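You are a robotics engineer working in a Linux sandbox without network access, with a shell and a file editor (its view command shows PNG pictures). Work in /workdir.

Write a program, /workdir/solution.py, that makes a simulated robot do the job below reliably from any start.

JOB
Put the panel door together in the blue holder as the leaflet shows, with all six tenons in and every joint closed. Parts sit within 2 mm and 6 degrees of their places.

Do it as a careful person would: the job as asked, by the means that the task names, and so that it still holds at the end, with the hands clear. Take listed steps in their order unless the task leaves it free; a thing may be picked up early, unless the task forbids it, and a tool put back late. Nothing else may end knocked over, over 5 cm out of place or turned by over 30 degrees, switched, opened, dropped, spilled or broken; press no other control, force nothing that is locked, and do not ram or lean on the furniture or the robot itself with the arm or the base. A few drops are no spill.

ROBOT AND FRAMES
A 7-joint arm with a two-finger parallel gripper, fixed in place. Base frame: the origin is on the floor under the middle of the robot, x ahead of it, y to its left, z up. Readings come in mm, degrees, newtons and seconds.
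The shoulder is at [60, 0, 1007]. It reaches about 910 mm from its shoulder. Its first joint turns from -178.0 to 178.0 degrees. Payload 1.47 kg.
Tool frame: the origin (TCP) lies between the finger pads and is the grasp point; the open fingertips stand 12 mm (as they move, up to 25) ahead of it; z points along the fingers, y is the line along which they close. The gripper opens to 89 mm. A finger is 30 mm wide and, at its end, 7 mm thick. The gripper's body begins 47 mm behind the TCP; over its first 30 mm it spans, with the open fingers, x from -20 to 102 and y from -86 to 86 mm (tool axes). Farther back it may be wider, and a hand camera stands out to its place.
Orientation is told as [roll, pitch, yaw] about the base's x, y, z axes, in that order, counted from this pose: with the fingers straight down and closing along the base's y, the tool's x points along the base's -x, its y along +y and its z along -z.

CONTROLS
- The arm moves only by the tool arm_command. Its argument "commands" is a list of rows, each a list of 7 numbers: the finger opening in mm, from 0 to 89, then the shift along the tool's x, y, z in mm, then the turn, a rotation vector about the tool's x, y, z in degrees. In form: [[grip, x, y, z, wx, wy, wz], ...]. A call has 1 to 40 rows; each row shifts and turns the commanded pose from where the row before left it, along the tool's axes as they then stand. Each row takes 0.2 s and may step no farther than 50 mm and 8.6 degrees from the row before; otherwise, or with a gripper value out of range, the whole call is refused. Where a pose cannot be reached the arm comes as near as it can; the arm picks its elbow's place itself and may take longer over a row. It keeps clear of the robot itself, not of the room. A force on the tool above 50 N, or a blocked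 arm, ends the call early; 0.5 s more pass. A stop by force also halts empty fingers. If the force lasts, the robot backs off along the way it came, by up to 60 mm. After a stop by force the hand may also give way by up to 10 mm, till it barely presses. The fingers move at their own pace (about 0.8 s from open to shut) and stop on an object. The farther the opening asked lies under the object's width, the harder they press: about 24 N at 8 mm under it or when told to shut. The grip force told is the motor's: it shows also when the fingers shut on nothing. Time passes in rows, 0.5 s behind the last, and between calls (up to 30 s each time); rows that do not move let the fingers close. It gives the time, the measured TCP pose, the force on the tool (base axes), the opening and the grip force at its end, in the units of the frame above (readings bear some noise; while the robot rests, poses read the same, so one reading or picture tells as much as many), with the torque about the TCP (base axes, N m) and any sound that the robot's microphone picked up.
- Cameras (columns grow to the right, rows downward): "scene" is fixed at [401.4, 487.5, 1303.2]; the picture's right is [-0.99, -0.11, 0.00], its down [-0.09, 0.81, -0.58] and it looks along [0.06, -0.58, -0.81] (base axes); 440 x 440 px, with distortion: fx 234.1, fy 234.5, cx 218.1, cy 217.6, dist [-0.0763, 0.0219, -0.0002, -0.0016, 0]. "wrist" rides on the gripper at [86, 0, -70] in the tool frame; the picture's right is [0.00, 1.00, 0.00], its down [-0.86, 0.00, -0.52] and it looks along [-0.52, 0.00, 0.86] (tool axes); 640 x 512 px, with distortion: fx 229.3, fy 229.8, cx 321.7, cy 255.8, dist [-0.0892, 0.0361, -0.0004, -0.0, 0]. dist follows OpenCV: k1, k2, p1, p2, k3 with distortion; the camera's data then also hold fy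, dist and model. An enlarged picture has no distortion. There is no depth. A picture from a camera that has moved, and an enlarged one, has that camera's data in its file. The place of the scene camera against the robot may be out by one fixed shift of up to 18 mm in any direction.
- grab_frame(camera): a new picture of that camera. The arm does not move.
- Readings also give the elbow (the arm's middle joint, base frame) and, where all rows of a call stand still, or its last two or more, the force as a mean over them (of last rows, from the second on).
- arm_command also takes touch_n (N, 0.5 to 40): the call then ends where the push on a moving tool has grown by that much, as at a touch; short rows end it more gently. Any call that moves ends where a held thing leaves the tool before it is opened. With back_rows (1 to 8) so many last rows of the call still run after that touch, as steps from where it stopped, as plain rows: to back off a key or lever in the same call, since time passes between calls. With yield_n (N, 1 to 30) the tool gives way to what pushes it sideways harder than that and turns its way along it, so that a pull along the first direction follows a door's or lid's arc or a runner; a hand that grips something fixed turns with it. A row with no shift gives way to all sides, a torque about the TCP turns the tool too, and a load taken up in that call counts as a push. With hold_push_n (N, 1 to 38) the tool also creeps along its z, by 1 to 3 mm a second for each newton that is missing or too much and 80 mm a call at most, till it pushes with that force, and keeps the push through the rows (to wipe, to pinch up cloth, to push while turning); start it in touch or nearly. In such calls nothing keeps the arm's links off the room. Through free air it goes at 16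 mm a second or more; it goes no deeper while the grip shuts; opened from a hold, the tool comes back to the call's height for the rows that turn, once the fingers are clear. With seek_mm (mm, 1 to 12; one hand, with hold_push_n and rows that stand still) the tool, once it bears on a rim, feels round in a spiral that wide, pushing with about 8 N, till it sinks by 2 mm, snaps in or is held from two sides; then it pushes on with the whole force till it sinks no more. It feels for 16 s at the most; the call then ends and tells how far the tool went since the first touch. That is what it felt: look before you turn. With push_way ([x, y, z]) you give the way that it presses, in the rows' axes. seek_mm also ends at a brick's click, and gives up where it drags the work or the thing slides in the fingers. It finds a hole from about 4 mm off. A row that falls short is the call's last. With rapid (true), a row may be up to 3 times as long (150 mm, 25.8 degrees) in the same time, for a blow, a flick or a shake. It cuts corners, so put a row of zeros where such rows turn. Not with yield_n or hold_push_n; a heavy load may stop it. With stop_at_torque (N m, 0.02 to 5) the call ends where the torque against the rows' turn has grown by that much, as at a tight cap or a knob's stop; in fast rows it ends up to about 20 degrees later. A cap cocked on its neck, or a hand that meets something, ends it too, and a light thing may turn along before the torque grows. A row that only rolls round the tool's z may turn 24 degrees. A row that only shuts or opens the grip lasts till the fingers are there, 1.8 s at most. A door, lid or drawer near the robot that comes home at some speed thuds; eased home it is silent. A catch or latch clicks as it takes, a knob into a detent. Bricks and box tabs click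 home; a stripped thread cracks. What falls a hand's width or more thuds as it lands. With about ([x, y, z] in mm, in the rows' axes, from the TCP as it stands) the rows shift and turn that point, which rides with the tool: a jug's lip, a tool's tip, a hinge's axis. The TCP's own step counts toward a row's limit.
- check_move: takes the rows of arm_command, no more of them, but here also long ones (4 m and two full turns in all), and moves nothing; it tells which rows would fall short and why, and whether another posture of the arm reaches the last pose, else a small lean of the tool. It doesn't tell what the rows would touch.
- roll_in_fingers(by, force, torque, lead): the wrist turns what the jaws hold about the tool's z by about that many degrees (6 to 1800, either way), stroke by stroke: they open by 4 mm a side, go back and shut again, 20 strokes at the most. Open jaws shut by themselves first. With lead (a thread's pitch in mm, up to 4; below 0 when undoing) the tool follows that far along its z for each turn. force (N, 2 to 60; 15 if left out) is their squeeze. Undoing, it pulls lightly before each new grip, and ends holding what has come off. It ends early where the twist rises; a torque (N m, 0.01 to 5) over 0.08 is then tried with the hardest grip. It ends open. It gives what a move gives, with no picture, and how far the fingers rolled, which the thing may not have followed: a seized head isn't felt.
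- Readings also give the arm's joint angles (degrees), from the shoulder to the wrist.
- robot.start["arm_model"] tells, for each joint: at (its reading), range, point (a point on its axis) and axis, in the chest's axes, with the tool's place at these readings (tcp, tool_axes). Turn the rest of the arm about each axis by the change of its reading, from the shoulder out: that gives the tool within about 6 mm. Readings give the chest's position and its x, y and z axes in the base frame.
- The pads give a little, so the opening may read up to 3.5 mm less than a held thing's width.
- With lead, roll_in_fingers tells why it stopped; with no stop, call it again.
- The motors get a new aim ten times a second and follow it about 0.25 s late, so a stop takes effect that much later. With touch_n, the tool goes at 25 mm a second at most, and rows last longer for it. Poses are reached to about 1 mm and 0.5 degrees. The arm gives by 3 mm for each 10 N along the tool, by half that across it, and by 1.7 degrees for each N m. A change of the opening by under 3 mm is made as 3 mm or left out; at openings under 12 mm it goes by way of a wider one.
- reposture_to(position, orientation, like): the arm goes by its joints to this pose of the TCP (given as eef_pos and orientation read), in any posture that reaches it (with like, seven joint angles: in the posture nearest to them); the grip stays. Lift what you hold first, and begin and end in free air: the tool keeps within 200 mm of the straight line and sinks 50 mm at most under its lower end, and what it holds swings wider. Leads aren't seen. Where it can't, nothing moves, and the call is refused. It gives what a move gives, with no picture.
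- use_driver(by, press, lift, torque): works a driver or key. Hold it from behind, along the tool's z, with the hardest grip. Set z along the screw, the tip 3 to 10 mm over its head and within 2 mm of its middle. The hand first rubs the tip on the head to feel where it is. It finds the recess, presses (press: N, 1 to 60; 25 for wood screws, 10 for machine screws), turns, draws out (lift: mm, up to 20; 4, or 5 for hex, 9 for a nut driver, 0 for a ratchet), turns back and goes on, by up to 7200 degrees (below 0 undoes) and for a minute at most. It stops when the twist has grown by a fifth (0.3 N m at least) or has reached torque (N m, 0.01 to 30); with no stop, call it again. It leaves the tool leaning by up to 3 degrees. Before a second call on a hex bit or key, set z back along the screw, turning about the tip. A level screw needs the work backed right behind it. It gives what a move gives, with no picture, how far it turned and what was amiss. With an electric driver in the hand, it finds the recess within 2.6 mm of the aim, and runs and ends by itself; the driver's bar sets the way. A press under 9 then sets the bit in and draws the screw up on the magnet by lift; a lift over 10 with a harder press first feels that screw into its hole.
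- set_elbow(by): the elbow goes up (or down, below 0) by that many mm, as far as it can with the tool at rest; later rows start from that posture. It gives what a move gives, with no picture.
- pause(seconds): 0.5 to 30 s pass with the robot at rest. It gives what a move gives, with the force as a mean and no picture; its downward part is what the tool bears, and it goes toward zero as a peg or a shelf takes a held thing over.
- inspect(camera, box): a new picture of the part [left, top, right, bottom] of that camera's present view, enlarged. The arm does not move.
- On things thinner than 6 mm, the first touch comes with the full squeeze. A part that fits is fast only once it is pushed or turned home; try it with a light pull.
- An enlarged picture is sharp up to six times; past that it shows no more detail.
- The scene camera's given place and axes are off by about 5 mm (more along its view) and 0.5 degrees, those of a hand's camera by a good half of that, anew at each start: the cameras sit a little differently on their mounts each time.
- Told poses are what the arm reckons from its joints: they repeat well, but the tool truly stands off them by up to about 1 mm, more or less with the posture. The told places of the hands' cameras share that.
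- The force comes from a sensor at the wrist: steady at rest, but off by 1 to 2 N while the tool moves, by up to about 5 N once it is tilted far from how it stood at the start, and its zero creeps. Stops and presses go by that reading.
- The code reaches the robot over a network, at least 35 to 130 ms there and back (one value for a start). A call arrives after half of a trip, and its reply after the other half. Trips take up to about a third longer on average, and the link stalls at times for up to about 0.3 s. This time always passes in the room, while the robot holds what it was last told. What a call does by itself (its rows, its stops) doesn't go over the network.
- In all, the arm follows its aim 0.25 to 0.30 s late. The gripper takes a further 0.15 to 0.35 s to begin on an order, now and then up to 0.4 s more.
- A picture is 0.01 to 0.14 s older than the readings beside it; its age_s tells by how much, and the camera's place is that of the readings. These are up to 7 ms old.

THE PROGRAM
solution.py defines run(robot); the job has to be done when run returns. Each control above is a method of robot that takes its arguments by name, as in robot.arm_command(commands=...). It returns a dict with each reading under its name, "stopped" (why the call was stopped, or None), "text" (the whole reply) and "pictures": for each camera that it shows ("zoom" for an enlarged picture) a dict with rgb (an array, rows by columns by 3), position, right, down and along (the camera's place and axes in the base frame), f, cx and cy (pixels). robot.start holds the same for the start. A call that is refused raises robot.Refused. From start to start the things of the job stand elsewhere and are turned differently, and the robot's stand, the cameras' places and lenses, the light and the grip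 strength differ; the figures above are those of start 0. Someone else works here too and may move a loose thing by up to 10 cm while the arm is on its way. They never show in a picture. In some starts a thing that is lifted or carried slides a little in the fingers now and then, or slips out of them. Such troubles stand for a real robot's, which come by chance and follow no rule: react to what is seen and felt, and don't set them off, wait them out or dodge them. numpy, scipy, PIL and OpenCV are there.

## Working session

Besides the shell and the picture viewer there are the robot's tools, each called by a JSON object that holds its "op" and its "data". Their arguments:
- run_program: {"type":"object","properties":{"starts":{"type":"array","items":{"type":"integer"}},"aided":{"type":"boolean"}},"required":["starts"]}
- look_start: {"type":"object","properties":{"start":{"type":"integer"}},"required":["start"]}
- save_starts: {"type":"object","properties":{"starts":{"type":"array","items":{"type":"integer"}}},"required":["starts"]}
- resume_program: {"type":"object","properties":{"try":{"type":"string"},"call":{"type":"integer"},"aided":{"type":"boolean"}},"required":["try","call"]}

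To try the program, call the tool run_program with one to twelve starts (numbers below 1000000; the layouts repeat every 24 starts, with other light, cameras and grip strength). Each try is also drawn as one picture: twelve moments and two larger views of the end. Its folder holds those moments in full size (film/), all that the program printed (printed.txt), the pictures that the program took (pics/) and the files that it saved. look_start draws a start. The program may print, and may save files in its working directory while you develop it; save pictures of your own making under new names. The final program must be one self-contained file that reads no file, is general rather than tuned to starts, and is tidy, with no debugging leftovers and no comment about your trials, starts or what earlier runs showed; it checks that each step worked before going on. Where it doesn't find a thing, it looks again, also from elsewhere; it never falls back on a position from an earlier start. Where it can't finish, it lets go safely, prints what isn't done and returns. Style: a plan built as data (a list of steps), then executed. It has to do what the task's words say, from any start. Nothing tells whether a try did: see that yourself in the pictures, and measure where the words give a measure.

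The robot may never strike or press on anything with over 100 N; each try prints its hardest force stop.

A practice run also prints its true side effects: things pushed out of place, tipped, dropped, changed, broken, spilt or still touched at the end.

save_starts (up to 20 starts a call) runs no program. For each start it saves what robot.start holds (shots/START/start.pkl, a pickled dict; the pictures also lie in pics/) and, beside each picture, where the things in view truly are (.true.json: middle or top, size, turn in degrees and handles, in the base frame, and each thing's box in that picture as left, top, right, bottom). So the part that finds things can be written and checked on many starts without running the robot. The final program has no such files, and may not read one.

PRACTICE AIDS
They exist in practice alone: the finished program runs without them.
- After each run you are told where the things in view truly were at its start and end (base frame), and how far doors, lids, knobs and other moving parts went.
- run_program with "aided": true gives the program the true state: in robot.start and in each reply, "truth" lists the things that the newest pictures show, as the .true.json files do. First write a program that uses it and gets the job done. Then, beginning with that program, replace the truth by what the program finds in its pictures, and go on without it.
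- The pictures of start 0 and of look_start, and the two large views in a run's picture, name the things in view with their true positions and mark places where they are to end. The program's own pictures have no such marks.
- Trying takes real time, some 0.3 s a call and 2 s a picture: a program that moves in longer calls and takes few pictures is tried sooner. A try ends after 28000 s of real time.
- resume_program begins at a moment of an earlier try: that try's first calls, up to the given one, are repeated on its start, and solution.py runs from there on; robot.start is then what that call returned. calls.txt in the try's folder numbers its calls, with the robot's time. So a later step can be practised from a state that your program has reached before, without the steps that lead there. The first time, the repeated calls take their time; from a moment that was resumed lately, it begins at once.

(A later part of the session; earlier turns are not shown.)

```bash
cd /workdir; cut -c1-210 runs/012_start12/log.txt | sed -n '8,175p'; tail -1 runs/012_start12/log.txt
```

```text
016    20   votes (361, np.int64(361))
016    20   votes (0, 0)
016    20   fit tell_sides stile [11, 13, 15] [ 0.03  0.3   0.26  0.71 -0.    0.  ] sup 0.94 n 892
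016    20   votes (279, np.int64(56))
016    20   votes (0, 0)
016    20   fit tell_sides stile [11, 13, 15] [ 0.1  -0.03 -0.11 -0.47  0.04 -0.  ] sup 0.99 n 334
018    48   fit tell_grooves middle rail [18] [-0.35 -0.88 -0.79  0.07 -0.21 -0.39] sup 0.90 n 200
018    48   votes (19, np.int64(19))
018    48   votes (45, np.int64(45))
020    51   fit tell_grooves middle rail [18, 20] [-0.43  0.07  0.66  0.04 -0.05 -0.04] sup 0.79 n 437
020    51   votes (32, np.int64(27))
020    51   votes (141, np.int64(140))
022    54   fit tell_grooves middle rail [22] [-0.05 -1.79  1.62 -0.03 -0.09  0.82] sup 0.87 n 193
022    54   votes (75, np.int64(75))
022    54   votes (20, np.int64(1))
024    57   fit tell_grooves middle rail [22, 24] [ 0.99  0.68 -2.05 -0.1  -0.01  0.47] sup 0.70 n 419
024    57   votes (163, np.int64(145))
024    57   votes (39, np.int64(2))
026    59   fit tell_grooves middle rail [26] [ 1.36 -0.53 -0.19  0.07  0.08  1.15] sup 0.81 n 196
026    59   votes (23, np.int64(5))
026    59   votes (50, np.int64(48))
028    62   fit tell_grooves middle rail [26, 28] [-0.23 -0.01  0.59  0.07  0.    0.11] sup 0.72 n 415
028    62   votes (86, np.int64(10))
028    62   votes (71, np.int64(69))
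028    62 STOCK [605.07  31.07 758.93] True ['panel@[ 582.5 -269.2  818. ] yaw-90 tilt2.4', 'panel@[ 482.3 -269.4  818. ] yaw-90 tilt2.6', 'stile@[509.6  30.9 769.1] yaw90 tilt0.0', 'stile@[434.8  31.  768.3] y
028    62 FIT stile@[509.6  30.9 769.1] yaw90 tilt0.0 -> [ 0.  0. 20.] w20 lean 0/0 cost 0.3 [ 0.  0. 10.]
032    70   fit measure_seat assembly [30, 32] [ 1.64 -0.34 -0.15 -0.04 -0.03 -0.09] sup 0.81 n 527
039    79   fit examine stile [34, 36, 39] [-1.5  -0.05  0.01  0.06 -0.17 -0.05] sup 0.94 n 797
039    79   fit examine stile [39] [-0.04  0.09  0.05 -0.08  0.    0.04] sup 0.97 n 270
043    86   picked gap 20.0 F [ 0.3 -0.5 -1.3] q [ -5.   9.   8. 131.  -2.  40. -84.]
045    88   fit measure_grip stile [45] [-0.25 -0.76 -0.26 -0.31  0.11 -0.13] sup 0.98 n 244
045    88   fit measure_grip stile [45] [ 1.49 -0.78  0.02 -0.29  0.51 -0.12] sup 0.96 n 248
049    92   settled [ 0.01 -0.18 -0.7 ] [ 0.25 -0.16  0.29] bias [ 0.06  0.18 -0.41] q [ -4.  25.   7. 108.  -5.  47. -83.]
050    94   stop: stopped in row 6: the force on the tool changed by as much as was asked; the commanded pose now lies on the row's line, as far along as the tool got [ 0.6 -0.2 -0.3] gap 20.0
050    94   lower: above 12.71 off [ 0.59 -0.99] F [ 0.6 -0.2 -0.3]
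052    95   fit measure_grip stile [52] [-0.01  0.14 -0.27  0.02  2.72  0.06] sup 0.94 n 247
052    95   fit measure_grip stile [52] [-0.66  0.15  0.24 -0.03  3.58  0.05] sup 0.97 n 243
055    98   settled [-0.25  0.01  0.18] [ 0.06  0.05 -0.03] bias [ 0.47 -1.39  0.09] q [ -2.  25.   7. 109.  -8.  47. -81.]
056   101   stop: stopped in row 10: the force on the tool changed by as much as was asked; the commanded pose now lies on the row's line, as far along as the tool got [-0.3 -0.6  0.8] gap 20.0
056   101   lower: above 1.09 off [-0.38 -0.08] F [-0.3 -0.6  0.8]
059   104   fit release stile [59] [-0.14 -0.08  0.9  -0.05  0.02  0.03] sup 0.97 n 266
059   104 FIT tenon@[419.4 365.7 766.9] yaw-90 tilt0.0 -> [150.    0.   39.5] w8 lean 0/0 cost 0.5 [ 0.  0. 13.]
061   112   fit measure_seat assembly [61] [ 0.15 -0.67  0.23 -0.   -0.05 -0.07] sup 0.80 n 277
066   123   fit examine tenon [63, 66] [ 0.93  0.37  0.83  0.16  0.92 -0.21] sup 0.83 n 318
066   123   fit examine tenon [66] [ 0.03  0.03 -0.   -0.09  0.01  0.05] sup 0.86 n 162
070   130   picked gap 8.1 F [ 0.5 -0.3  0.1] q [ 29.  19.  18. 117.  -8.  45. -39.]
072   137   fit measure_grip tenon [72] [-0.79  0.53  0.22 -0.68 -0.23 -0.15] sup 0.66 n 209
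072   137   fit measure_grip tenon [72] [-0.83  0.49  6.23 -0.85  1.7   0.27] sup 0.63 n 213
076   141   settled [ 0.4  -0.2   0.08] [-0.18  0.42 -0.01] bias [ 0.4  -0.24 -0.11] q [  9.  26. -24. 106.  12.  51.  70.]
077   144   stop: stopped in row 10: the force on the tool changed by as much as was asked; the commanded pose now lies on the row's line, as far along as the tool got [-0.1 -0.2  1. ] gap 8.1
077   144   lower: above 0.68 off [ 0.85 -0.43] F [-0.1 -0.2  1. ]
080   146   fit release tenon [80] [-0.27 -0.24  0.18 -0.14  0.    0.16] sup 0.98 n 95
080   146 FIT tenon@[419.5 315.7 766.9] yaw-90 tilt0.0 -> [ 0.   0.  39.5] w8 lean 0/0 cost 0.5 [ 0.  0. 13.]
082   154   fit measure_seat assembly [82] [-0.41 -0.02 -0.03 -0.    0.    0.02] sup 0.80 n 271
087   160   fit examine tenon [84, 87] [ 1.35  0.37  0.22  0.31  0.4  -0.09] sup 0.85 n 316
087   160   fit examine tenon [87] [-0.05  0.01  0.06 -0.04 -0.03 -0.  ] sup 0.90 n 160
091   167   picked gap 8.1 F [ 0.3 -0.3  0.2] q [ 21.  13.  21. 125.  -7.  42. -44.]
093   171   fit measure_grip tenon [93] [-0.45 -0.17 -0.39  0.43 -0.07  0.25] sup 0.77 n 214
093   171   fit measure_grip tenon [93] [-0.41 -0.18 -0.44  0.47 -0.1   0.37] sup 0.75 n 215
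097   175   settled [-0.18  0.26  0.13] [-0.07 -0.18  0.28] bias [0.12 0.26 0.09] q [ -4.  22.   8. 109.  -4.  49. -84.]
098   176   stop: stopped in row 5: the force on the tool changed by as much as was asked; the commanded pose now lies on the row's line, as far along as the tool got [ 0.5 -0.5  0.9] gap 8.1
098   176   lower: above 19.03 off [ 0.21 -0.54] F [ 0.5 -0.5  0.9]
100   177   fit measure_grip tenon [100] [ 0.14  0.   -0.1   1.02 -0.11  0.05] sup 0.71 n 250
100   177   fit measure_grip tenon [100] [ 0.2   0.   -0.15  1.04 -0.19  0.08] sup 0.72 n 250
104   182   settled [ 0.04 -0.06  0.23] [-0.05  0.42 -0.15] bias [ 0.29 -0.01  0.01] q [ -4.  21.   8. 110.  -4.  48. -85.]
105   183   stop: stopped in row 5: the force on the tool changed by as much as was asked; the commanded pose now lies on the row's line, as far along as the tool got [ 0.6 -0.5  0.6] gap 8.1
105   183   lower: above 18.93 off [0.77 0.16] F [ 0.6 -0.5  0.6]
107   184   fit measure_grip tenon [107] [ 0.04 -0.03 -0.03  0.21 -0.11  0.05] sup 0.73 n 250
107   184   fit measure_grip tenon [107] [-0.66  0.27  0.53  0.69  0.76 -0.86] sup 0.77 n 247
111   188   settled [-0.03 -0.29  0.26] [-0.15 -0.2  -0.11] bias [ 0.55 -0.66 -0.3 ] q [ -4.  21.   8. 110.  -4.  47. -85.]
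112   190   stop: stopped in row 5: the force on the tool changed by as much as was asked; the commanded pose now lies on the row's line, as far along as the tool got [ 0.7 -0.2  3.3] gap 8.1
112   190   lower: above 19.06 off [ 1.97 -1.84] F [ 0.7 -0.2  3.3]
114   190   fit measure_grip tenon [114] [-0.17 -0.22 -0.08 -0.4   0.03  0.15] sup 0.74 n 235
114   190   fit measure_grip tenon [114] [-0.65 -0.21  0.27 -0.37  0.72  0.18] sup 0.73 n 237
118   195   settled [-0.47 -0.08 -0.27] [-0.15  0.04  0.05] bias [ 1.69 -0.53  2.16] q [ -4.  21.   8. 110.  -4.  48. -84.]
119   196   stop: stopped in row 5: the force on the tool changed by as much as was asked; the commanded pose now lies on the row's line, as far along as the tool got [ 0.  -0.1  1.1] gap 8.1
119   196   lower: above 19.13 off [0.21 0.89] F [ 0.  -0.1  1.1]
121   197   fit measure_grip tenon [121] [ 0.55  0.15 -0.26  0.26  0.09 -0.01] sup 0.75 n 250
121   197   fit measure_grip tenon [121] [ 0.59  0.16 -0.3   0.26  0.09 -0.02] sup 0.74 n 250
125   201   settled [ 0.75 -0.66 -0.21] [-0.09 -0.37  0.02] bias [ 0.44 -0.42  0.34] q [ -4.  21.   8. 110.  -5.  48. -84.]
126   203   stop: stopped in row 5: the force on the tool changed by as much as was asked; the commanded pose now lies on the row's line, as far along as the tool got [ 0.4 -0.1  0.6] gap 8.1
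126   203   lower: above 19.39 off [ 1.76 -0.15] F [ 0.4 -0.1  0.6]
128   204   fit measure_grip tenon [128] [-0.29  0.16  0.01 -0.15 -0.1  -0.01] sup 0.74 n 250
128   204   fit measure_grip tenon [128] [-0.45  0.17  0.13 -0.14  0.1  -0.02] sup 0.77 n 249
131   207   settled [-0.13  0.09  0.19] [0.06 0.03 0.02] bias [ 0.77  0.57 -0.22] q [ -5.  21.   9. 110.  -4.  48. -85.]
132   208   stop: stopped in row 5: the force on the tool changed by as much as was asked; the commanded pose now lies on the row's line, as far along as the tool got [ 0.4 -0.1  0.7] gap 8.1
132   208   lower: above 19.29 off [-0.21  0.01] F [ 0.4 -0.1  0.7]
134   209   fit measure_grip tenon [134] [ 0.2  -0.19  0.25  0.13  0.02 -0.1 ] sup 0.73 n 250
134   209   fit measure_grip tenon [134] [-0.27 -0.18  0.61  0.15  0.65 -0.11] sup 0.73 n 250
138   213   settled [-0.08 -0.62  0.04] [-0.11 -0.06  0.12] bias [ 0.67 -0.44  0.08] q [ -5.  21.   8. 110.  -4.  48. -85.]
139   216   stop: stopped in row 10: the force on the tool changed by as much as was asked; the commanded pose now lies on the row's line, as far along as the tool got [ 0.1 -0.3  1.2] gap 8.1
139   216   lower: above 0.74 off [-0.12 -2.55] F [ 0.1 -0.3  1.2]
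142   219   fit release tenon [142] [ 0.69 -0.06  0.47 -0.16 -0.83  0.72] sup 0.78 n 101
142   219 FIT tenon@[474.5 315.8 766.9] yaw-90 tilt0.0 -> [-150.     0.    39.5] w8 lean 0/0 cost 0.4 [ 0.  0. 13.]
144   222   fit measure_seat assembly [144] [ 1.98  0.19  0.16 -0.02 -0.01 -0.11] sup 0.88 n 273
149   228   fit examine tenon [146, 149] [ 0.97  0.38  0.79  0.21  1.13 -0.19] sup 0.83 n 319
149   228   fit examine tenon [149] [ 0.01  0.02  0.04 -0.08 -0.05  0.01] sup 0.90 n 162
153   235   picked gap 8.1 F [ 0.4 -0.4  0.3] q [ 18.  20.  20. 116.  -8.  44. -47.]
155   237   fit measure_grip tenon [155] [-0.68 -0.27  0.47 -0.54 -0.76 -0.26] sup 0.72 n 213
155   237   fit measure_grip tenon [155] [-0.68 -0.28  0.61 -0.61 -1.01 -0.33] sup 0.75 n 214
159   242   settled [0.45 1.42 0.25] [-0.06 -0.12  0.14] bias [0.03 0.6  0.12] q [  6.  28.  14. 100.  -7.  54. -67.]
160   244   stop: stopped in row 10: the force on the tool changed by as much as was asked; the commanded pose now lies on the row's line, as far along as the tool got [ 0.2 -0.5  0.7] gap 8.1
160   244   lower: above 0.25 off [0.33 0.85] F [ 0.2 -0.5  0.7]
163   247   fit release tenon [163] [-0.62  0.26 -0.02  0.11 -0.19 -0.29] sup 1.00 n 95
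163   247 FIT end rail@[517.2 383.1 812.2] yaw100 tilt0.0 -> [-150.     0.   102.5] w20 lean 0/0 cost 0.3 [ 0.  0. 49.]
165   250   fit measure_seat assembly [165] [ 1.24  0.18 -0.03  0.06 -0.04 -0.12] sup 0.91 n 235
170   260   fit examine end rail [167, 170] [ 1.17 -0.2  -0.52 -0.02  0.12 -0.46] sup 0.89 n 323
170   260   fit examine end rail [170] [ 0.02  0.09  0.02 -0.04 -0.01  0.11] sup 0.90 n 153
174   267   picked gap 20.0 F [ 0.4 -0.2 -0.6] q [ 43.  27.  -3.  90.   2.  62. 120.]
176   274   fit measure_grip end rail [176] [-0.09 -0.36 -0.06  0.02  0.4   0.06] sup 0.87 n 151
176   274   fit measure_grip end rail [176] [-0.06 -0.37 -0.09  0.01  0.41  0.06] sup 0.87 n 151
180   278   settled [-0.69 -0.39  0.63] [0.08 0.04 0.05] bias [-0.03 -0.19  0.25] q [  8.  21.  12.  93.  -5.  66. -68.]
181   281   stop: stopped in row 10: the force on the tool changed by as much as was asked; the commanded pose now lies on the row's line, as far along as the tool got [ 0.1 -0.1  1.2] gap 20.0
181   281   lower: above 0.43 off [ 0.72 -0.64] F [ 0.1 -0.1  1.2]
184   284   fit release end rail [184] [ 0.79 -0.03  0.25 -0.06  0.18 -0.04] sup 0.92 n 159
184   284 FIT middle rail@[634.2 269.9 811.9] yaw-174 tilt0.0 -> [  0.    0.  102.5] w20 lean 0/0 cost 0.3 [ 0.  0. 49.]
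186   287   fit measure_seat assembly [186] [ 1.65  0.02  0.04 -0.07 -0.   -0.22] sup 0.92 n 241
189   291   fill panel [ 482. -269.  818.] 0.19
191   294   fit examine middle rail [188, 191] [ 0.   -0.05  0.07 -0.14 -0.02  0.27] sup 0.89 n 430
191   294   fit examine middle rail [191] [-0.04 -0.09  0.    0.04  0.02 -0.08] sup 0.91 n 213
195   301   picked gap 20.0 F [ 0.2 -0.1 -0.4] q [22. 35.  5. 78. -3. 67. 20.]
197   306   fit measure_grip middle rail [197] [-0.18 -0.38  0.26 -0.14 -0.06 -0.04] sup 0.81 n 217
197   306   fit measure_grip middle rail [197] [-0.73 -0.41  0.42 -0.15  0.31  0.05] sup 0.81 n 219
201   311   settled [ 0.05  0.18 -0.87] [0.08 0.44 0.25] bias [ 0.36 -0.35 -0.32] q [ -6.  16.  10. 101.  -2.  64. -85.]
202   313   stop: stopped in row 9: the force on the tool changed by as much as was asked; the commanded pose now lies on the row's line, as far along as the tool got [ 0.2 -0.6  0.9] gap 20.0
202   313   lower: above 0.24 off [0.36 0.15] F [ 0.2 -0.6  0.9]
205   316   fit release middle rail [205] [-0.4  -0.6   0.    0.17 -0.6  -0.42] sup 0.82 n 213
205   316 FIT end rail@[613.3 409.7 812.8] yaw-165 tilt180.0 -> [150.    0.  102.5] w20 lean 0/0 cost 0.3 [ -0.   0. -49.]
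207   323   fit measure_seat assembly [207] [-0.69 -0.86 -0.14 -0.15  0.01  0.01] sup 0.83 n 218
212   331   fit examine end rail [209, 212] [ 0.42  0.13  1.32  0.03 -0.18 -0.7 ] sup 0.95 n 313
212   331   fit examine end rail [212] [ 0.05  0.01  0.05 -0.01  0.    0.11] sup 0.94 n 158
216   338   picked gap 20.0 F [ 0.  -0.5 -0.2] q [ 31.  52.  13.  50. -10.  79.  25.]
218   344   fit measure_grip end rail [218] [ 0.1   0.43 -0.31 -0.16 -0.09 -0.31] sup 0.83 n 150
218   344   fit measure_grip end rail [218] [ 0.09  0.47 -0.33 -0.16 -0.15 -0.43] sup 0.85 n 146
222   348   settled [ 0.41  0.19 -0.  ] [0.09 0.22 0.01] bias [-0.19  0.42 -0.15] q [ -1.  18. -13.  98.   4.  64.  75.]
223   351   stop: stopped in row 10: the force on the tool changed by as much as was asked; the commanded pose now lies on the row's line, as far along as the tool got [ 0.  -0.2  1. ] gap 20.0
223   351   lower: above 0.29 off [ 1.2  -0.23] F [ 0.  -0.2  1. ]
226   354   fit release end rail [226] [ 0.54 -0.09 -0.28 -0.19 -0.    0.04] sup 0.87 n 158
226   354 FIT panel@[ 482.3 -269.4  818. ] yaw-90 tilt2.6 -> [ 75.    0.  101.5] w6 lean 3/0 cost 0.3 [ 0.  0. 58.]
230   359   fit measure_seat assembly [228, 230] [-0.99 -0.94  0.    0.13 -0.02 -0.03] sup 0.74 n 324
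235   366   fit examine panel [232, 235] [-0.47  0.43  0.63  0.25  0.19  0.04] sup 0.90 n 450
235   366   fit examine panel [235] [ 0.02  0.01 -0.02  0.01  0.01 -0.01] sup 0.92 n 232
239   374   picked gap 5.9 F [ 0.2 -0.5 -0.5] q [-11.   7. -24. 117.   6.  54.  53.]
241   377   fit measure_grip panel [241] [ 0.45  0.35 -0.1  -0.02  0.1  -0.07] sup 0.93 n 222
241   377   fit measure_grip panel [241] [ 0.52  0.36  1.66  0.04  1.32 -0.08] sup 0.95 n 220
245   381   settled [-0.1   0.39 -0.07] [-0.15 -0.12 -0.09] bias [-0.17  0.26  0.09] q [  5.  14. -12.  83.   3.  83.  83.]
247   392   stop: stopped in row 8: the force on the tool changed by as much as was asked; the commanded pose now lies on the row's line, as far along as the tool got [-0.2 -0.8  1. ] gap 5.9
247   392   lower: above 1.03 off [0.79 0.24] F [-0.2 -0.8  1. ]
250   395   fit release panel [250] [ 0.07  0.1  -0.35  0.    0.03  0.02] sup 0.99 n 226
250   395 FIT panel@[ 582.5 -269.2  818. ] yaw-90 tilt2.4 -> [-75.    0.  101.5] w6 lean 2/0 cost 0.3 [ 0.  0. 58.]
254   404   fit measure_seat assembly [252, 254] [ 1.23 -0.12  0.1   0.18  0.02 -0.18] sup 0.79 n 301
259   414   fit examine panel [256, 259] [-0.52  0.06  0.53  0.19  0.34 -0.01] sup 0.96 n 448
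259   414   fit examine panel [259] [ 0.01 -0.03  0.    0.02  0.01  0.01] sup 0.94 n 227
263   421   picked gap 5.9 F [ 0.3 -0.5 -1. ] q [-11.  23. -20.  95.  11.  61.  56.]
265   428   fit measure_grip panel [265] [ 0.03 -0.19 -0.15 -0.07  0.35 -0.08] sup 0.92 n 221
265   428   fit measure_grip panel [265] [ 0.17 -0.19  1.44  0.01  1.63 -0.09] sup 0.95 n 219
269   433   settled [ 0.11 -0.03  0.56] [ 0.32  0.1  -0.04] bias [-0.1  -0.1  -0.05] q [  1.  16.  12.  80.  -3.  84. -77.]
271   444   stop: stopped in row 8: the force on the tool changed by as much as was asked; the commanded pose now lies on the row's line, as far along as the tool got [-0.1 -0.4  0.5] gap 5.9
271   444   lower: above 1.06 off [0.87 0.19] F [-0.1 -0.4  0.5]
274   446   fit release panel [274] [-0.65 -0.44  0.42  0.06  0.03  0.01] sup 0.98 n 230
274   446 FIT tenon@[474.4 365.8 766.9] yaw-90 tilt0.0 -> [-150.     0.   164.5] w8 lean 0/0 cost 1.7 [ 0.  0. 16.]
276   451   fit measure_seat assembly [276] [ 0.91  0.25  0.07 -0.02 -0.02  0.24] sup 0.88 n 194
281   458   fit examine tenon [278, 281] [0.96 0.27 0.92 0.21 1.12 0.02] sup 0.87 n 315
281   458   fit examine tenon [281] [ 0.   -0.01  0.01 -0.01  0.01 -0.04] sup 0.91 n 158
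284   463   stop: stopped in row 2: the held thing left the tool; the commanded pose is now the measured one [-0.1 -0.4  0.6] gap 0.0
286   466 SETBACK the tenon was missed
298   482 STOCK [605.07  31.07 758.93] True ['stile@[434.8  31.  768.3] yaw90 tilt180.0'] 13
298   482 PARK tenon@[523.2 493.6 757.3] yaw171 tilt4.1 -> [ 405.53 -209.32  766.93] w20 lean 31/30 cost 3.7
494  1039 END real 1227 cpu 363
```

```bash
cd /workdir; ls; ls dev runs; wc -l dev/*.py; cat dev/build.sh
```

```text
__pycache__
dev
pics
runs
shots
solution.py
start0
summ.py
summ.txt
dev:
base0.py
build.sh
col.py
debug.py
hand_overlay.py
kin0.py
m1.py
mont.py
mounts.pkl
mounts2.pkl
off.py
p1_geom.py
p2_arm.py
p3_shapes.py
p4_vision.py
p5_find.py
p6_plan.py
p7_look.py
p8_job.py
t1.py
t2.py
t3.py
t4.py
t5.py
t6.py
t7.py
t8.py
truth.py

runs:
002_start1
004_start2
005_start2
006_start2
007_start1
007_start7
008_start12
009_start12
010_start0
010_start1
010_start10
010_start11
010_start2
010_start3
010_start4
010_start5
010_start6
010_start7
010_start8
010_start9
011_start12
012_start12
   45 dev/base0.py
   15 dev/col.py
   78 dev/debug.py
   27 dev/hand_overlay.py
   30 dev/kin0.py
    6 dev/m1.py
    4 dev/mont.py
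   51 dev/off.py
  151 dev/p1_geom.py
  203 dev/p2_arm.py
  129 dev/p3_shapes.py
  182 dev/p4_vision.py
  179 dev/p5_find.py
  152 dev/p6_plan.py
  237 dev/p7_look.py
  272 dev/p8_job.py
   43 dev/t1.py
    9 dev/t2.py
   12 dev/t3.py
   17 dev/t4.py
   26 dev/t5.py
   28 dev/t6.py
    7 dev/t7.py
   45 dev/t8.py
    7 dev/truth.py
 1955 total
#!/bin/bash
cd /workdir/dev; cat p[0-9]_*.py > ../solution.py
if [ "$1" != final ]; then cat debug.py >> ../solution.py; fi
python -m pyflakes ../solution.py 2>/dev/null | head; python -m py_compile ../solution.py && wc -l ../solution.py
```

```bash
cd /workdir/dev; cat p1_geom.py p2_arm.py
```

```text
"""Assembles a frame-and-panel door in its holder, in the order of the leaflet.

Every part is found with the wrist camera by fitting its edges, and is measured
again in the fingers before it is joined. Lengths are in mm, angles in degrees,
and poses are 4x4 matrices. In a part's own frame x runs along the door, y
through it and z upwards.
"""
import itertools
from dataclasses import dataclass
from functools import cache, cached_property

import cv2
import numpy as np
from scipy import ndimage
from scipy.spatial.transform import Rotation


class Setback(Exception):
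    """A step did not work out; it may be tried again."""


# ---------------------------------------------------------------- geometry

X, Y, Z = np.eye(3)
CORNERS = np.array(list(itertools.product((-1, 1), repeat=3)), float)


def frame(axes=None, origin=(0, 0, 0)):
    pose = np.eye(4)
    if axes is not None:
        pose[:3, :3] = axes
    pose[:3, 3] = origin
    return pose


def shift(*offset):
    return frame(None, np.ravel(offset))


def spin(rotation_vector):
    return frame(cv2.Rodrigues(np.radians(np.array(rotation_vector, float)))[0])


def nudge(change):
    """The pose for three shifts followed by a rotation vector."""
    return shift(change[:3]) @ spin(change[3:6])


def inverse(pose):
    return frame(pose[:3, :3].T, -pose[:3, :3].T @ pose[:3, 3])


def difference(first, second):
    """The nudge, in the first pose's axes, that leads to the second."""
    step = inverse(first) @ second
    return np.r_[step[:3, 3], Rotation.from_matrix(step[:3, :3]).as_rotvec(degrees=True)]


def distance(first, second):
    """How far two poses lie apart, in mm and in degrees."""
    step = difference(first, second)
    return np.linalg.norm(step[:3]), np.linalg.norm(step[3:])


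def carry(pose, points):
    return np.asarray(points, float) @ pose[:3, :3].T + pose[:3, 3]


def unit(vectors):
    return vectors / np.maximum(np.linalg.norm(vectors, axis=-1, keepdims=True), 1e-9)


def wrap(angle):
    return (angle + 180) % 360 - 180


def heading(vectors):
    return np.degrees(np.arctan2(vectors[..., 1], vectors[..., 0]))


def angle_between(first, second):
    return np.degrees(np.arccos(np.clip(unit(first) @ unit(second), -1, 1)))


def slab_passage(start, rays, half):
    """How far along each ray it enters and leaves a box that lies round the origin."""
    near, far = (-half - start) / (rays + 1e-9), (half - start) / (rays + 1e-9)
    return np.minimum(near, far).max(-1), np.maximum(near, far).min(-1)


class Boxes:
    """A solid made of boxes."""

    def __init__(self, poses=(), halves=()):
        self.poses = np.reshape(poses, (-1, 4, 4))
        self.halves = np.reshape(halves, (-1, 3))

    @classmethod
    def spanning(cls, *spans):
        """Boxes from spans (x0, x1, y0, y1, z0, z1)."""
        spans = np.array(spans, float).reshape(-1, 3, 2)
        return cls([shift(middle) for middle in spans.mean(2)], np.ptp(spans, axis=2) / 2)

    def __add__(self, other):
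        return Boxes(np.concatenate([self.poses, other.poses]),
                     np.concatenate([self.halves, other.halves]))

    def at(self, *poses):
        return Boxes(np.concatenate([pose @ self.poses for pose in poses]),
                     np.tile(self.halves, (len(poses), 1)))

    def grown(self, margin):
        return Boxes(self.poses, np.maximum(self.halves + margin, 0.01))

    def corners(self):
        local = CORNERS * self.halves[:, None]
        return (local @ self.poses[:, :3, :3].transpose(0, 2, 1)
                + self.poses[:, None, :3, 3]).reshape(-1, 3)

    def clearance(self, other, enough=40.0):
        """A lower bound of the gap to other boxes; negative where they overlap."""
        apart = other.poses[None, :, :3, 3] - self.poses[:, None, :3, 3]
        own, their = ((np.abs(b.poses[:, :3, :3]) @ b.halves[..., None])[..., 0]
                      for b in (self, other))
        i, j = np.nonzero((np.abs(apart) - own[:, None] - their[None]).max(2) < enough)
        if not len(i):
            return enough
        a = self.poses[i, :3, :3].transpose(0, 2, 1)
        b = other.poses[j, :3, :3].transpose(0, 2, 1)
        axes = np.concatenate([a, b, unit(np.cross(a[:, :, None], b[:, None])).reshape(-1, 9, 3)], 1)
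        reach = (np.abs(axes @ a.transpose(0, 2, 1)) @ self.halves[i, :, None]
                 + np.abs(axes @ b.transpose(0, 2, 1)) @ other.halves[j, :, None])
        gaps = (np.abs(axes @ apart[i, j, :, None]) - reach)[..., 0]
        gaps[np.linalg.norm(axes, axis=2) < 0.5] = -np.inf
        return min(enough, gaps.max(1).min())

    def contain(self, points):
        inside = np.zeros(len(points), bool)
        for pose, half in zip(self.poses, self.halves):
            inside |= (np.abs(carry(inverse(pose), points)) <= half).all(1)
        return inside

    def hide(self, points, eye):
        """Which points cannot be seen from the eye."""
        hidden = np.zeros(len(points), bool)
        for pose, half in zip(self.poses, self.halves):
            enter, leave = slab_passage(carry(inverse(pose), eye), (points - eye) @ pose[:3, :3], half)
            hidden |= (enter < leave) & (enter < 1) & (leave > 0)
        return hidden


# ---------------------------------------------------------------- arm and hand

TOOL_DOWN = frame(np.diag([-1.0, 1.0, -1.0]))
WIDE_OPEN = 89.0
CAMERA_PLACE = np.array([86.0, 0.0, -70.0])
HAND_BODY = Boxes.spanning(
    (-20, 20, -50, 50, -77, -47), (-36, 36, -50, 50, -150, -77), (-64, -30, -16, 16, -125, -80),
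    (-46, 46, -46, 46, -290, -150))
HAND_CAMERA = Boxes.spanning((72, 106, -15, 15, -100, -64), (30, 85, -7, 7, -135, -85))


def fingertip(opening):
    """How far the fingertips stand ahead of the TCP; they swing on 55 mm links."""
    return np.sqrt(55.0 ** 2 - (opening / 2 - 8.9) ** 2) - 29.8


def finger_boxes(opening):
    pad, tip = opening / 2, fingertip(opening)
    finger = [(15, pad, pad + 7, tip - 12, tip), (15, pad, pad + 12, tip - 37, tip - 12),
              (16, pad, pad + 26, tip - 60, tip - 37), (14, 20, max(pad + 42, 56), -80, tip - 52)]
    return Boxes.spanning(*[(-x, x, side * y0, side * y1, z0, z1)
                            for x, y0, y1, z0, z1 in finger for side in (1, -1)])


def hand_boxes(opening):
    return finger_boxes(opening) + HAND_BODY + HAND_CAMERA


def tool_pose(place, yaw, lean=(0, 0)):
    """The tool turned about the vertical, then leant by a horizontal rotation vector."""
    return shift(place) @ spin([*lean, 0]) @ spin(Z * yaw) @ TOOL_DOWN


def yaw_of(tools):
    return np.degrees(np.arctan2(-tools[..., 1, 0] - tools[..., 0, 1], tools[..., 1, 1] - tools[..., 0, 0]))


def lean_of(tools):
    return np.degrees(np.arccos(np.clip(-tools[..., 2, 2], -1, 1)))


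def straight(start, end, step=40.0, turn=7.5):
    """Evenly spaced poses after the start, up to the end."""
    change = difference(start, end)
    count = int(max(np.linalg.norm(change[:3]) / step, np.linalg.norm(change[3:]) / turn)) + 1
    return [start @ nudge(change * (i + 1) / count) for i in range(count)]


class Kinematics:
    """What the arm can reach, from the model that the robot tells."""

    def __init__(self, start):
        model = start["arm_model"]
        chest = frame(np.transpose(start["chest axes"]), start["chest position"])
        self.rest = np.array(model["at"])
        self.limits = np.array(model["range"])
        self.points = carry(chest, model["point"])
        self.axes = unit(np.array(model["axis"]) @ chest[:3, :3].T)
        self.tool = chest @ frame(np.transpose(model["tool_axes"]), model["tcp"])
        self.shoulder, elbow, wrist = self.points[[1, 3, 5]]
        self.span = np.linalg.norm(elbow - self.shoulder) + np.linalg.norm(wrist - elbow)
        wrist = carry(inverse(self.tool), wrist)
        self.wrist_back, self.wrist_aside = -wrist[2], np.linalg.norm(wrist[:2])

    def bearing(self, places):
        return heading(places[..., :2] - self.shoulder[:2])

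    def twist(self, tools):
        """The tool's yaw, counted from where its camera faces away from the robot."""
        return wrap(yaw_of(tools) - self.bearing(tools[..., :3, 3]) - 180)

    def wrist(self, tools):
        along = tools[..., :3, 2]
        hub = tools[..., :3, 3] - along * self.wrist_back
        inward = self.shoulder - hub
        return hub + unit(inward - along * (inward * along).sum(-1, keepdims=True)) * self.wrist_aside

    def spare_reach(self, tools):
        length = np.linalg.norm(self.wrist(tools) - self.shoulder, axis=-1)
        return np.minimum(self.span - length, length - 170)

    def forearm(self, pose):
        """A box around the wrist and the near half of the forearm."""
        wrist = self.wrist(pose)
        along = unit(self.shoulder + Z * 100 - wrist)
        across = unit(np.cross(Z, along))
        axes = np.c_[along, across, np.cross(along, across)]
        return Boxes(frame(axes, wrist + along * 70), (120, 70, 52))

    def forward(self, joints):
        chain, points, axes = np.eye(4), [], []
        for point, axis, angle in zip(self.points, self.axes, joints - self.rest):
            points.append(carry(chain, point))
            axes.append(chain[:3, :3] @ axis)
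            chain = chain @ shift(point) @ spin(axis * angle) @ shift(-point)
        return chain @ self.tool, np.array(points), np.array(axes)

    def elbow_up(self, pose):
        """Joint angles that reach the pose with the elbow on top."""
        joints = np.array([self.bearing(pose[:3, 3]), 20, 0, 90, 0, 70, -self.twist(pose)], float)
        for _ in range(60):
            tool, points, axes = self.forward(joints)
            error = difference(tool, pose).reshape(2, 3) @ tool[:3, :3].T
            error = np.r_[np.degrees(error[0] / 300), error[1]]
            jacobian = np.r_[np.cross(axes, tool[:3, 3] - points).T / 300, axes.T]
            solver = jacobian.T @ np.linalg.inv(jacobian @ jacobian.T + 1e-4 * np.eye(6))
            upright = np.eye(7)[2] * -0.3 * joints[2]
            step = solver @ error + (np.eye(7) - solver @ jacobian) @ upright
            joints = np.clip(joints + step / max(1, np.abs(step).max() / 20), *self.limits.T)
        return joints

    def sweep(self, start, end):
        """Poses that lead round the robot, turning the way that the wrist allows."""
        def coordinates(pose):
            place = pose[:3, 3]
            lean = unit(np.cross(-Z, pose[:3, 2])) * lean_of(pose)
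            return np.r_[np.linalg.norm(place[:2] - self.shoulder[:2]), self.bearing(place), place[2],
                         self.twist(pose), lean[:2]]

        def pose_at(radius, bearing, height, twist, *lean):
            place = self.shoulder * (1, 1, 0) + carry(spin(Z * bearing), (radius, 0, height))
            return tool_pose(place, twist + bearing + 180, lean)

        first = coordinates(start)
        change = coordinates(end) - first
        length = np.linalg.norm([change[0], np.radians(change[1]) * first[0], change[2]])
        turn = np.linalg.norm([change[1] + change[3], *change[4:]])
        count = int(max(length / 35, turn / 7)) + 1
        return [pose_at(*first + change * (i + 1) / count) for i in range(count - 1)] + [end]


class Arm:
    """The robot's controls, in base-frame poses."""

    def __init__(self, robot):
        self.robot = robot
        self.kinematics = Kinematics(robot.start)
        self.note(robot.start)
        self.aim = self.tool
        self.opening = min(self.gap, WIDE_OPEN)

    def note(self, reply):
        turn = Rotation.from_euler("xyz", reply["orientation"], degrees=True)
        self.tool = frame(turn.as_matrix(), reply["eef_pos"]) @ TOOL_DOWN
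        self.force = np.array(reply["force"])
        self.gap = reply["finger_gap"]
        self.joints = np.array(reply["joint angles"])
        self.elbow = np.array(reply["elbow"])
        self.stopped = reply["stopped"]

    def follow(self, poses, **options):
        """Moves through the poses; returns False if the robot ended the move early."""
        path = [self.aim]
        for pose in poses:
            path += straight(path[-1], pose, 48, 8.4)
        for first in range(0, len(path) - 1, 40):
            leg = path[first:first + 41]
            rows = [[float(self.opening), *difference(a, b).tolist()] for a, b in zip(leg, leg[1:])]
            self.note(self.robot.arm_command(commands=rows, **options))
            self.aim = leg[-1]
            if self.stopped or distance(self.aim, self.tool)[0] > 12:
                self.aim = self.tool
                return False
        return True

    def move(self, pose, step=40.0, **options):
        return self.follow(straight(self.aim, pose, step), **options)

    def resync(self):
        """In free air the tool stands at its aim, so the reckoning may be corrected."""
        error = difference(self.aim, self.tool)
        far_off = np.linalg.norm(error[:3]) > 2 or np.linalg.norm(error[3:]) > 0.8
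        self.aim = self.aim @ nudge(error * (1.0 if far_off else 0.3))

    def settle_at(self, pose):
        """Goes to a pose, and aims past it by as much as the arm falls short."""
        self.follow(straight(self.aim, pose) + [pose])
        for _ in range(3):
            error = difference(self.tool, pose)
            if np.linalg.norm((pose - self.tool)[:2, 3]) < 0.35 and np.linalg.norm(error[3:]) < 0.15:
                break
            self.follow([self.aim @ nudge(0.8 * error)] * 2)

    def keep_elbow_up(self):
        kinematics = self.kinematics
        sag = kinematics.forward(kinematics.elbow_up(self.aim))[1][3, 2] - self.elbow[2]
        if sag > 40:
            self.note(self.robot.set_elbow(by=float(sag)))

    def set_fingers(self, opening):
        self.opening = float(np.clip(opening, 0, WIDE_OPEN))
        self.follow([self.aim] * 2)

    def rest(self):
        self.note(self.robot.pause(seconds=0.5))

    def reposture(self, pose):
        angles = Rotation.from_matrix((pose @ TOOL_DOWN)[:3, :3]).as_euler("xyz", degrees=True)
        self.note(self.robot.reposture_to(position=pose[:3, 3].tolist(), orientation=angles.tolist(),
                                          like=self.kinematics.elbow_up(pose).tolist()))
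        self.aim = pose if distance(pose, self.tool)[0] < 3 else self.tool
```

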